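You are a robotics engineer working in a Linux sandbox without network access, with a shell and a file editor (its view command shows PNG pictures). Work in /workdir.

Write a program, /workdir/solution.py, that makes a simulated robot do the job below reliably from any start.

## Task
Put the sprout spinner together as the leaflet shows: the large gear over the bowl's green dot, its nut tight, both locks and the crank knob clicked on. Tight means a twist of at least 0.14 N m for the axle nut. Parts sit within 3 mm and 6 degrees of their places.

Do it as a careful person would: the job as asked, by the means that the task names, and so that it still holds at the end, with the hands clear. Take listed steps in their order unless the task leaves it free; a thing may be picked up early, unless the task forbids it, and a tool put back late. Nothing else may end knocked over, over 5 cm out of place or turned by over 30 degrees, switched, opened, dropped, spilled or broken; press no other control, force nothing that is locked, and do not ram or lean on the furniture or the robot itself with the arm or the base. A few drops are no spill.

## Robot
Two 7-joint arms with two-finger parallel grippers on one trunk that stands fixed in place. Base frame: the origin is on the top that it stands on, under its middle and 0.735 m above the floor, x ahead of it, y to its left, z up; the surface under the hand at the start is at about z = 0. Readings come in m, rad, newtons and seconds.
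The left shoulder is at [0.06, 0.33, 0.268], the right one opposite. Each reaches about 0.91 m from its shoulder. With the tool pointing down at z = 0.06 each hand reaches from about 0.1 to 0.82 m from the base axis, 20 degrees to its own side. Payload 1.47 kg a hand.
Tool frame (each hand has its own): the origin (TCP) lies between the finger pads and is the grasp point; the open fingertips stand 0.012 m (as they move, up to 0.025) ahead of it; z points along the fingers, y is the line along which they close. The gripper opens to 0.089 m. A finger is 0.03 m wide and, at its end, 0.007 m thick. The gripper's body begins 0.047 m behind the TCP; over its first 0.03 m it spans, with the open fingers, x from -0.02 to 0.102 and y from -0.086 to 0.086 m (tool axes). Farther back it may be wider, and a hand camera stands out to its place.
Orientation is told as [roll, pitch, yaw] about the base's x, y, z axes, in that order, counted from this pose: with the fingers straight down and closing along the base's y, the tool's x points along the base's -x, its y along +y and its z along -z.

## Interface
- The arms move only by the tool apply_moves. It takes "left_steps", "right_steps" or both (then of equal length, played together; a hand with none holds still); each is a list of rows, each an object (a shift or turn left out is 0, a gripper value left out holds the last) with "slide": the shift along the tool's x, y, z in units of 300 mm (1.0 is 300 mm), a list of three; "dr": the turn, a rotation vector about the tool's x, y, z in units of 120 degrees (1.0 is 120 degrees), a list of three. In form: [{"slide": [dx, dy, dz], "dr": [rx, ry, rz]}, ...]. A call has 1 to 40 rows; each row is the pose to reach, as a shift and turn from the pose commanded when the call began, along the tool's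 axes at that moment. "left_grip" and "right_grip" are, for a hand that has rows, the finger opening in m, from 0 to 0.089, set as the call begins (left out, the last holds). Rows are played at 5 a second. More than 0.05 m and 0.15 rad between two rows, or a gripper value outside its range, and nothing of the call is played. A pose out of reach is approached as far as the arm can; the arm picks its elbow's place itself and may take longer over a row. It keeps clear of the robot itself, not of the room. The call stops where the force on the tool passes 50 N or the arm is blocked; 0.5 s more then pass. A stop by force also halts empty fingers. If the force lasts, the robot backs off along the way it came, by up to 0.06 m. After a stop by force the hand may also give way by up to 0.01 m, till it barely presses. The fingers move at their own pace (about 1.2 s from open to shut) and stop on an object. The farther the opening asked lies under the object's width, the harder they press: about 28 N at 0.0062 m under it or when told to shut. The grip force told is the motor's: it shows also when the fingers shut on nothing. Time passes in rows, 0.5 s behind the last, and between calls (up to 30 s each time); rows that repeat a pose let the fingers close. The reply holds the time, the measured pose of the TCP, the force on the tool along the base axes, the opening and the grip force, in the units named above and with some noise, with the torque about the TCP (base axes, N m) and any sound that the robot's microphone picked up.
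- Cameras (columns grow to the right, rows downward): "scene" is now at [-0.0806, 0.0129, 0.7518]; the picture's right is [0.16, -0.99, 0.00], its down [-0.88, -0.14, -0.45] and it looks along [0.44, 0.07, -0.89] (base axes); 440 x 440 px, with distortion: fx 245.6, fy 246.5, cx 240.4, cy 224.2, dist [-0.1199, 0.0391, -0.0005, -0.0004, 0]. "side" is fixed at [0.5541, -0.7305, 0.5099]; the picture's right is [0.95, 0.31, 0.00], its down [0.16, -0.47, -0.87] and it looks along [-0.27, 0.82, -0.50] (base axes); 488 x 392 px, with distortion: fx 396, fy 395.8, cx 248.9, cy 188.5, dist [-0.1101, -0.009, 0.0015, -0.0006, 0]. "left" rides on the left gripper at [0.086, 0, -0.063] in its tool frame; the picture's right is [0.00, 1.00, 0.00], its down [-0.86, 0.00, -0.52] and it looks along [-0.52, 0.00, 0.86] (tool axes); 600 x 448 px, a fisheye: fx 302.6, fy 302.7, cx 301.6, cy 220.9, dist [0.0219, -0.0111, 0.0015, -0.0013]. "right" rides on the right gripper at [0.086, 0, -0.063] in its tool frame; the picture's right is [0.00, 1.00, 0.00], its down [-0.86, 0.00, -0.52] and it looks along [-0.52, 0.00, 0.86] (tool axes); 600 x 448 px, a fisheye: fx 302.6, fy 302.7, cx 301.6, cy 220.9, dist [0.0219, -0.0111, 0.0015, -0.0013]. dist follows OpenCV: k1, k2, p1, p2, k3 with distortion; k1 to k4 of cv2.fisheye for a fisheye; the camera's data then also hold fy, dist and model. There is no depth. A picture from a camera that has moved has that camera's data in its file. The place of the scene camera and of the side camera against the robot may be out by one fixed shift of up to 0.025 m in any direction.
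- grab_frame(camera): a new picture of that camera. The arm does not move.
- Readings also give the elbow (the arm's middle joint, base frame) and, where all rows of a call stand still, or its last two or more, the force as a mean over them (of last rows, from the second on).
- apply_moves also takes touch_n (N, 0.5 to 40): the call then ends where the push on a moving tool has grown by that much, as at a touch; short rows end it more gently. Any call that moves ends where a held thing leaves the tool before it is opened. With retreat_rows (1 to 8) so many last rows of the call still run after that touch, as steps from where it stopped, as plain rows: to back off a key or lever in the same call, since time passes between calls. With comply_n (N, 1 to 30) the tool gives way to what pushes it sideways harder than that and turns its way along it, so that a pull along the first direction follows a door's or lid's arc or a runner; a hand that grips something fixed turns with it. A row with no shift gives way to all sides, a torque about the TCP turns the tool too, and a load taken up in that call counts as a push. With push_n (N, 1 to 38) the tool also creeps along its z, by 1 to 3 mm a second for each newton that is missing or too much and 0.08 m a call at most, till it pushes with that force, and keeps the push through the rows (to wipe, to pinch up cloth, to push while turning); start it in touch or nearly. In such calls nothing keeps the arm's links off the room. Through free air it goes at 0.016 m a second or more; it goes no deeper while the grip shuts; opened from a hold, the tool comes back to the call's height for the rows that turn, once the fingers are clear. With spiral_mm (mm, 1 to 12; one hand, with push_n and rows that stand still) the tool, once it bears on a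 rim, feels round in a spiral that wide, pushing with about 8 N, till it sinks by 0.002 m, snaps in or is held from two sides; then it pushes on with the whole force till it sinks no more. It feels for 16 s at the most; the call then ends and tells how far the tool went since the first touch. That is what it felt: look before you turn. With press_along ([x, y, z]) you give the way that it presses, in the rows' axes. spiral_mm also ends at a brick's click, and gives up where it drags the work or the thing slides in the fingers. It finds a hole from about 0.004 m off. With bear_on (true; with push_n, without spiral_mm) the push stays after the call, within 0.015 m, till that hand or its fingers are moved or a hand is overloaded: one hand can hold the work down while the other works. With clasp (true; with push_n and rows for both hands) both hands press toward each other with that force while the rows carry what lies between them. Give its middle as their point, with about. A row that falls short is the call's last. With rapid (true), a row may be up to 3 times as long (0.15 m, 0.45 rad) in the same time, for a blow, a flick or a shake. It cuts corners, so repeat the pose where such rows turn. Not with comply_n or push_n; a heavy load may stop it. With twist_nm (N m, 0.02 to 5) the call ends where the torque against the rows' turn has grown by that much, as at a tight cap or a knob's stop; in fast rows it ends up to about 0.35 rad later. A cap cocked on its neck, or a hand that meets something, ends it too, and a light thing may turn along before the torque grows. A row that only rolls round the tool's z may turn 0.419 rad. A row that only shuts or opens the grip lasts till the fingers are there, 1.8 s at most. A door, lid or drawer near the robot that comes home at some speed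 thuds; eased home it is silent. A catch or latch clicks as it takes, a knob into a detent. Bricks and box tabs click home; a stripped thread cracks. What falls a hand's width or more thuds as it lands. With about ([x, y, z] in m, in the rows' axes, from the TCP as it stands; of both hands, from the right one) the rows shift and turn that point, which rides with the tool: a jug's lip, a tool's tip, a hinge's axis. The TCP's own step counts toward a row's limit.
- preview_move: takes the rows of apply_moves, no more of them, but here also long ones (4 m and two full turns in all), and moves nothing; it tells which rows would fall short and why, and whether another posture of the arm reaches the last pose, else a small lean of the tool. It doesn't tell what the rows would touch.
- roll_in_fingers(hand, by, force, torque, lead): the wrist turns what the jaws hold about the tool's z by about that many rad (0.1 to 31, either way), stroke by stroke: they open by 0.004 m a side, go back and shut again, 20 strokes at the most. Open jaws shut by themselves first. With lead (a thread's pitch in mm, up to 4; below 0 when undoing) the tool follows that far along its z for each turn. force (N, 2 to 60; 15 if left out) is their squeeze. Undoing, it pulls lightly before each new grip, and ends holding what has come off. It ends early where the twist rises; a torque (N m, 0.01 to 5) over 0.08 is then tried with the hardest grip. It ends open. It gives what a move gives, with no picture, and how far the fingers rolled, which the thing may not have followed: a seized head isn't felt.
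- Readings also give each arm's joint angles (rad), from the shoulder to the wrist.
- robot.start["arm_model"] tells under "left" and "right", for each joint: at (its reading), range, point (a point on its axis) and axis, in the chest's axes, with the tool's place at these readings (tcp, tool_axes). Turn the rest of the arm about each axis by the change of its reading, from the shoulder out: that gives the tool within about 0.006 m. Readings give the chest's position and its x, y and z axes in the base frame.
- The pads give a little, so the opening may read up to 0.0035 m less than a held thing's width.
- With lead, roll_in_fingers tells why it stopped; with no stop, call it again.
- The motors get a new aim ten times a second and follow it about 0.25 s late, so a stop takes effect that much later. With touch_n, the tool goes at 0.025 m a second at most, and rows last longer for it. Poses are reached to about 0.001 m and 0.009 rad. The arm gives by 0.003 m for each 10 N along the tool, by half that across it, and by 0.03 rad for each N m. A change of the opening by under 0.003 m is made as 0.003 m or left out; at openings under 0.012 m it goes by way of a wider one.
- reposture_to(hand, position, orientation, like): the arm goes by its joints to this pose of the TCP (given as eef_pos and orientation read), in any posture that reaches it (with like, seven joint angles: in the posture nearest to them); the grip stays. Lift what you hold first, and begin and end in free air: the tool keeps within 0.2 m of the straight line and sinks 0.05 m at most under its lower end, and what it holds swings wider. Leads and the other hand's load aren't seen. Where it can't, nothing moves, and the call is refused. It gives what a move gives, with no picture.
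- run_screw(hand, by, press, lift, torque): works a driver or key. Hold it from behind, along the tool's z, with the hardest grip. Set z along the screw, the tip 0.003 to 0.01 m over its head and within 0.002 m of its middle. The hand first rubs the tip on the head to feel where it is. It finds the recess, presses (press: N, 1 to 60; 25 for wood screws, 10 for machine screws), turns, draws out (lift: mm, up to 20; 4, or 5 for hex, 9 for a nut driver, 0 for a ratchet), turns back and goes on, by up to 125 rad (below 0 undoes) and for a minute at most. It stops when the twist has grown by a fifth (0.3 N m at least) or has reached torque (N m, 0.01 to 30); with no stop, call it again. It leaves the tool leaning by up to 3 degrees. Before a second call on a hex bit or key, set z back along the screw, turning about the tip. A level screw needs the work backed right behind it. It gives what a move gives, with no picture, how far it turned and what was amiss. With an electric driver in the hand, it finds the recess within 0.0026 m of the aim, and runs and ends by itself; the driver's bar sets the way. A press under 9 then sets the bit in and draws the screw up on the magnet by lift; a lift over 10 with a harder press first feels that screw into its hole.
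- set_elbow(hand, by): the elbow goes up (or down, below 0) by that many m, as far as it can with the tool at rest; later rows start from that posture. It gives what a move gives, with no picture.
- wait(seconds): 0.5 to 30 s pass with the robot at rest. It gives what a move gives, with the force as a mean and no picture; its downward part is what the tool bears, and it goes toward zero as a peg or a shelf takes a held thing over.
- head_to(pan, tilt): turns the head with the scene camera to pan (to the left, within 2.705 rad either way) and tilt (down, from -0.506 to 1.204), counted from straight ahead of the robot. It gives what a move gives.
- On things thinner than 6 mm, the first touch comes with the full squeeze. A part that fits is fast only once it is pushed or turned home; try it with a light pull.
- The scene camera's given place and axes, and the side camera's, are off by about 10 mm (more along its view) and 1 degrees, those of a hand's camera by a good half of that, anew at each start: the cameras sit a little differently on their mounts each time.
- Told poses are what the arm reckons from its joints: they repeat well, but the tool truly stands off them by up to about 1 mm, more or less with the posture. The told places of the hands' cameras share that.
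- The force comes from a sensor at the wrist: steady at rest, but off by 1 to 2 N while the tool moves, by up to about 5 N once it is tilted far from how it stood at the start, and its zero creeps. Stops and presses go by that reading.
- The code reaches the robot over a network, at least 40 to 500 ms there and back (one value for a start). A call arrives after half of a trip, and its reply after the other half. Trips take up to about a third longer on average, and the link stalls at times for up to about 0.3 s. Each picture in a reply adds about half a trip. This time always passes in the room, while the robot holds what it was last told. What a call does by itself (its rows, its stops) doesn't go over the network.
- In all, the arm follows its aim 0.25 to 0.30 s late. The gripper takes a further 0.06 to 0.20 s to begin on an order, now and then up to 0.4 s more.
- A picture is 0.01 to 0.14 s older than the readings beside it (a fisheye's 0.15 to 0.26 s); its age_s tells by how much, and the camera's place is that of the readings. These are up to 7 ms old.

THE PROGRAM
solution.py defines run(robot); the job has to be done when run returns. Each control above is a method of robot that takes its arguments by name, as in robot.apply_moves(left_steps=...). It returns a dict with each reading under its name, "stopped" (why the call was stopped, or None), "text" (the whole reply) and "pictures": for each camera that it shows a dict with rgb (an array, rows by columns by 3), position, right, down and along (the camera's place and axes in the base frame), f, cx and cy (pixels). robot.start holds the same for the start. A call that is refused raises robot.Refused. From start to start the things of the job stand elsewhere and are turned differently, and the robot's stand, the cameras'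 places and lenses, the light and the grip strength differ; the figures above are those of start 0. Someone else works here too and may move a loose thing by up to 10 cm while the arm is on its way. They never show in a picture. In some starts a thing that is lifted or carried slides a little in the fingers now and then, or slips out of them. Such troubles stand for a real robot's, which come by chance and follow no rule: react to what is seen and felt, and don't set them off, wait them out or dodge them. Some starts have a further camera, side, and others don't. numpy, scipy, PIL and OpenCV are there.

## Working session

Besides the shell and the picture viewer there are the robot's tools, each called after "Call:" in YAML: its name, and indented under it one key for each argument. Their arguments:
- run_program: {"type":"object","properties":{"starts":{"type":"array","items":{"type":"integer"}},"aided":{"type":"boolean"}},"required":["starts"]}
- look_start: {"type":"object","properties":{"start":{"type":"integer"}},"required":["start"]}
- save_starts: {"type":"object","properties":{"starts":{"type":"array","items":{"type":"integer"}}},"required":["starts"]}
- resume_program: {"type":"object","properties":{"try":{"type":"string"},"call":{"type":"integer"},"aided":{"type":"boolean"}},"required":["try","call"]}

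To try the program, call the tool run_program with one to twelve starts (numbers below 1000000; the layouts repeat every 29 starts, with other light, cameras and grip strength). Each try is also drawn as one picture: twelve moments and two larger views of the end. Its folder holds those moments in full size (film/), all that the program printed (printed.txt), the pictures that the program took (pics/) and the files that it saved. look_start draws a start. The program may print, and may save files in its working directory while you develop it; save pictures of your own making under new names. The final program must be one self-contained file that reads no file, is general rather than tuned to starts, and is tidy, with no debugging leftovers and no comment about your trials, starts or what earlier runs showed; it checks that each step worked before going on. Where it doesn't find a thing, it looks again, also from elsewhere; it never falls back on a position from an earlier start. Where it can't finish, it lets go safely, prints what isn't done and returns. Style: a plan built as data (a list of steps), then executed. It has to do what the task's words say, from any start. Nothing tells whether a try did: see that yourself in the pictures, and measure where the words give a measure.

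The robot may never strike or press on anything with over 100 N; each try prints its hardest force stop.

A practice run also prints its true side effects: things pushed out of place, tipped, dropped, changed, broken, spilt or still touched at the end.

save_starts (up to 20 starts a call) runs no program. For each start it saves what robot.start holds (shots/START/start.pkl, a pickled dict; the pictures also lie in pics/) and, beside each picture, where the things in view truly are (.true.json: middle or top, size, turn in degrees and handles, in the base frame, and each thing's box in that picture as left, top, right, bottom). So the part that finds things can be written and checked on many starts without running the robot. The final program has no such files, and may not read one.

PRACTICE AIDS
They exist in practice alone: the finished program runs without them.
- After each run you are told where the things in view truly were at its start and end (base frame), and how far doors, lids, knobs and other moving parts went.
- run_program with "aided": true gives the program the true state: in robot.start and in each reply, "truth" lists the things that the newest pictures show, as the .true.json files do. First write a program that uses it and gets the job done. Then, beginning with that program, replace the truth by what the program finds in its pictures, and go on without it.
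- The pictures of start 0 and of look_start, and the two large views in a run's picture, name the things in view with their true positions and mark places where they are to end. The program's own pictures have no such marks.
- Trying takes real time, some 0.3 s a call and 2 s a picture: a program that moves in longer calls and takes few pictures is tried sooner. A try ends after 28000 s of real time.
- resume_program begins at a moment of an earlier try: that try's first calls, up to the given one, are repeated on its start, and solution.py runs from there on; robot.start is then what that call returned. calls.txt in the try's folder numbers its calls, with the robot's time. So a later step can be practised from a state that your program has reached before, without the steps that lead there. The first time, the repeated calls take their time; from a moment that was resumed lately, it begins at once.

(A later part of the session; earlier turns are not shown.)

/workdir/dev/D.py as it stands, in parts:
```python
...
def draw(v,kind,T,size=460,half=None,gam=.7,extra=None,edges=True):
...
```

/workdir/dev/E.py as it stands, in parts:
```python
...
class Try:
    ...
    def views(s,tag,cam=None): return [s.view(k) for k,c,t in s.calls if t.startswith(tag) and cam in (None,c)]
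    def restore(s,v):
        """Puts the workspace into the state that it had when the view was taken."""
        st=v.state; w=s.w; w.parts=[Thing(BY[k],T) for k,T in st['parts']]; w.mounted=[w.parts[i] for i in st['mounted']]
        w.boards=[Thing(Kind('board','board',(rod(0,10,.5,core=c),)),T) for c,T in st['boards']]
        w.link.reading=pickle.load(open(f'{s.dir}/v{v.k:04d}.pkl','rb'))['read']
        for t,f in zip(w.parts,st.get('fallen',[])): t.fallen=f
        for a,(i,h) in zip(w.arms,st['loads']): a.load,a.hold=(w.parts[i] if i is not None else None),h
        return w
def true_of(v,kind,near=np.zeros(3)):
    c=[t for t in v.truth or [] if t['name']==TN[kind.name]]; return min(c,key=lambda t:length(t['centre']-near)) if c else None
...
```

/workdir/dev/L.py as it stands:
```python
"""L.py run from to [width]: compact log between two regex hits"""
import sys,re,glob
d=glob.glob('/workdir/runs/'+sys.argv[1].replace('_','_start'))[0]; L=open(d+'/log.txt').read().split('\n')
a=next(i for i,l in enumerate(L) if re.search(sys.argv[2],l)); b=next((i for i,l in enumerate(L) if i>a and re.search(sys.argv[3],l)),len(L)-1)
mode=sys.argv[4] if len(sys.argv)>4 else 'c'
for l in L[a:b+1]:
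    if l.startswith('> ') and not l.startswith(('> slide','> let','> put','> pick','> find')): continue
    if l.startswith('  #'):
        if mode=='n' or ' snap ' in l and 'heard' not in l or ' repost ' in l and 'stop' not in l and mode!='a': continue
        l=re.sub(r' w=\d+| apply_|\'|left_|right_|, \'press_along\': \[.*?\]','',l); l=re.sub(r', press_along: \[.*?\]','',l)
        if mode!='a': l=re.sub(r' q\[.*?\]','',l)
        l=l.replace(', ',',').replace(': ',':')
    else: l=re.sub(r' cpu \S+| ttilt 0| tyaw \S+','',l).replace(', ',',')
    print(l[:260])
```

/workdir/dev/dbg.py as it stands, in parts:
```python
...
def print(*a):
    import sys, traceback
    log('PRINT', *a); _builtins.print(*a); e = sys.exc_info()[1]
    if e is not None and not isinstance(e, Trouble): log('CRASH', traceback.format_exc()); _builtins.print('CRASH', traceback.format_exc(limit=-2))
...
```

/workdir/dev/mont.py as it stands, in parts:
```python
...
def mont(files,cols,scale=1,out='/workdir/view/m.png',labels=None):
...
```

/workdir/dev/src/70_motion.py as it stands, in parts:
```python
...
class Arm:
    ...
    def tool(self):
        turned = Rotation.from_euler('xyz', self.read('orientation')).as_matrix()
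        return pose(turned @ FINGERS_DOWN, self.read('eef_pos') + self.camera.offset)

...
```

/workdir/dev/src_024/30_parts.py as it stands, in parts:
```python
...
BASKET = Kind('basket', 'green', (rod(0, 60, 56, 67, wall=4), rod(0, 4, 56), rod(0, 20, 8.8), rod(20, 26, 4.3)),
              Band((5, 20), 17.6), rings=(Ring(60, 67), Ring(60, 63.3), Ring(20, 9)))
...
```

```bash
cd /workdir/dev; python L.py 024_23 "STEP 3" "does not go" c | grep -v "refine\|fit \|best_nearby" | cut -c1-210 | tail -32; cat > t87.py <<'EOF'
from E import *
r=Try('024_23'); vs=[v for v in r.views('mount')[:2]]
ims=[]
for v in vs:
    w=r.restore(v); a=r.arms[v.cam]; ims.append(draw(v,BASKET,a.tool@a.hold,size=520)); print(v.k,true_of(v,BASKET))
mont(ims,2)
EOF
python t87.py | cut -c1-400
```

```text
  #99 t=171.9 {steps:2} p[147.3,172.8,42.9] F[0.3,0.5,0.4] M[-0.09,0.03,0.04] gap 29.2
  #100 t=173.0 {steps:2} p[146.4,174.1,43.9] F[0.4,0.5,0.5] M[-0.09,0.04,0.03] gap 29.2
  #101 t=174.6 {steps:1,grip:0.0} p[146.6,174.0,43.8] F[0.5,0.7,0.7] M[-0.08,0.04,0.04] gap 17.6
  #102 t=177.7 {steps:12,touch_n:12} p[146.7,174.2,93.5] F[0.5,0.6,-0.1] M[-0.09,0.04,0.04] gap 17.6
< pick_up q 0.57 seen 0.67 basket mid[147.6,175.0,87.5] tilt 10.2 yaw -179.0 ERR[-0.4,-0.0,48.5] ttilt 10
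< check_hold q 0.19 seen 0.22 far 0.23 change [-0.0,-0.0,0.0,-0.0,0.0,0.0] basket mid[249.4,-182.7,149.7] tilt 0.1 yaw -160.6 ERR[2.4,0.3,9.7] ttilt 4
< check_spinner True q 0.54 seen 0.58 bowl mid[249.0,-182.7,43.1] tilt 0.0 yaw -88.5 ERR[-1.0,0.3,-0.2]
> slide_on basket right
  #107 t=183.7 {steps:2} p[249.5,-183.3,156.0] F[0.9,0.6,0.2] M[-0.08,0.05,0.04] gap 17.6
  #108 t=188.4 {steps:20,touch_n:6} p[249.7,-182.6,63.7] F[2.5,1.1,0.4] M[-0.05,-0.04,0.05] gap 17.6
  #109 t=189.6 {steps:2} p[249.7,-182.8,65.1] F[3.6,2.1,0.7] M[0.0,-0.05,0.05] gap 17.6
  #110 t=190.7 {steps:2} p[249.8,-183.0,64.0] F[3.7,3.9,1.8] M[0.05,-0.06,0.06] gap 17.6
  #111 t=193.5 {steps:21,touch_n:3} p[250.1,-182.8,57.7] F[3.9,2.5,-0.5] M[-0.02,-0.05,0.06] gap 17.6 stopped in row 10 (right hand):the force on the tool changed by as much as was asked; the commanded pose now
  #112 t=195.4 {steps:6,push_n:5.8} p[250.1,-183.3,57.0] F[4.2,2.6,4.9] M[0.0,-0.02,0.05] gap 17.6
  #113 t=201.9 {steps:6,push_n:11.8,spiral_mm:4} p[252.1,-186.1,55.9] F[1.1,1.7,1.4] M[-0.06,0.04,0.05] gap 17.6 the right tool went since the first touch:[0.0021,-0.003,-0.001] stopped in row 6 (right hand):it
< slide_on False short 9.9 off [2.6,-2.6]
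  #114 t=207.7 {steps:25,touch_n:12} p[252.7,-186.0,172.1] F[0.8,0.7,0.1] M[-0.1,0.05,0.06] gap 17.6
< check_hold q 0.37 seen 0.39 far 0.35 change [0.3,-0.2,-0.9,-0.0,-0.1,0.0] basket mid[249.3,-182.7,149.3] tilt 0.2 yaw -115.4 ERR[1.3,1.3,9.3]
< check_spinner True q 0.49 seen 0.63 bowl mid[250.0,-185.6,43.1] tilt 0.0 yaw -89.1 ERR[-0.0,-0.6,-0.2]
> slide_on basket right
  #117 t=210.7 {steps:2} p[250.0,-184.8,156.0] F[0.7,0.0,-0.3] M[0.03,0.08,-0.04] gap 17.6
  #118 t=215.4 {steps:20,touch_n:6} p[250.4,-184.3,65.5] F[3.4,-0.5,0.1] M[0.0,-0.02,-0.05] gap 17.6
  #119 t=216.5 {steps:2} p[251.0,-184.6,64.9] F[3.9,0.1,0.5] M[0.04,-0.06,-0.04] gap 17.6
  #120 t=217.7 {steps:2} p[250.8,-184.9,65.0] F[5.7,1.0,-1.1] M[0.05,-0.1,-0.05] gap 17.6
  #121 t=219.6 {steps:21,touch_n:3} p[250.8,-184.7,62.8] F[3.9,0.8,-0.6] M[0.06,-0.02,-0.06] gap 17.6 stopped in row 6 (right hand):the force on the tool changed by as much as was asked; the commanded pose now 
  #122 t=221.5 {steps:6,push_n:2.9} p[250.8,-184.2,60.4] F[5.4,-0.4,1.4] M[0.0,-0.11,-0.03] gap 17.6
  #123 t=223.5 {steps:6,push_n:2.9} p[250.6,-184.6,59.2] F[5.9,1.4,-0.4] M[0.08,-0.1,-0.03] gap 17.6
  #124 t=237.8 {steps:6,push_n:8.9,spiral_mm:4} p[246.9,-194.0,56.0] F[7.7,5.8,7.2] M[0.13,-0.11,-0.06] gap 17.6 the right tool went since the first touch:[-0.0037,-0.0098,-0.0001]
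  #125 t=239.8 {steps:6,push_n:2.9} p[243.9,-196.2,56.1] F[4.3,3.7,0.9] M[0.15,-0.03,-0.06] gap 17.6
< slide_on False short 9.3 off [-7.4,-12.0]
  #126 t=245.5 {steps:25,touch_n:12} p[241.4,-197.7,172.1] F[0.7,0.0,-0.3] M[0.03,0.06,-0.04] gap 17.6
PRINT basket onto the centre pin: the basket does not go onto its seat
106 {'name': 'spinner basket', 'centre': [0.247, -0.183, 0.14], 'size': [0.134, 0.134, 0.06], 'yaw': -32.0, 'tilt': 4, 'foot_top_z': [0.104, 0.175]}
116 {'name': 'spinner basket', 'centre': [0.248, -0.184, 0.14], 'size': [0.134, 0.134, 0.06], 'yaw': 13.0, 'tilt': 0, 'foot_top_z': [0.11, 0.171]}
```

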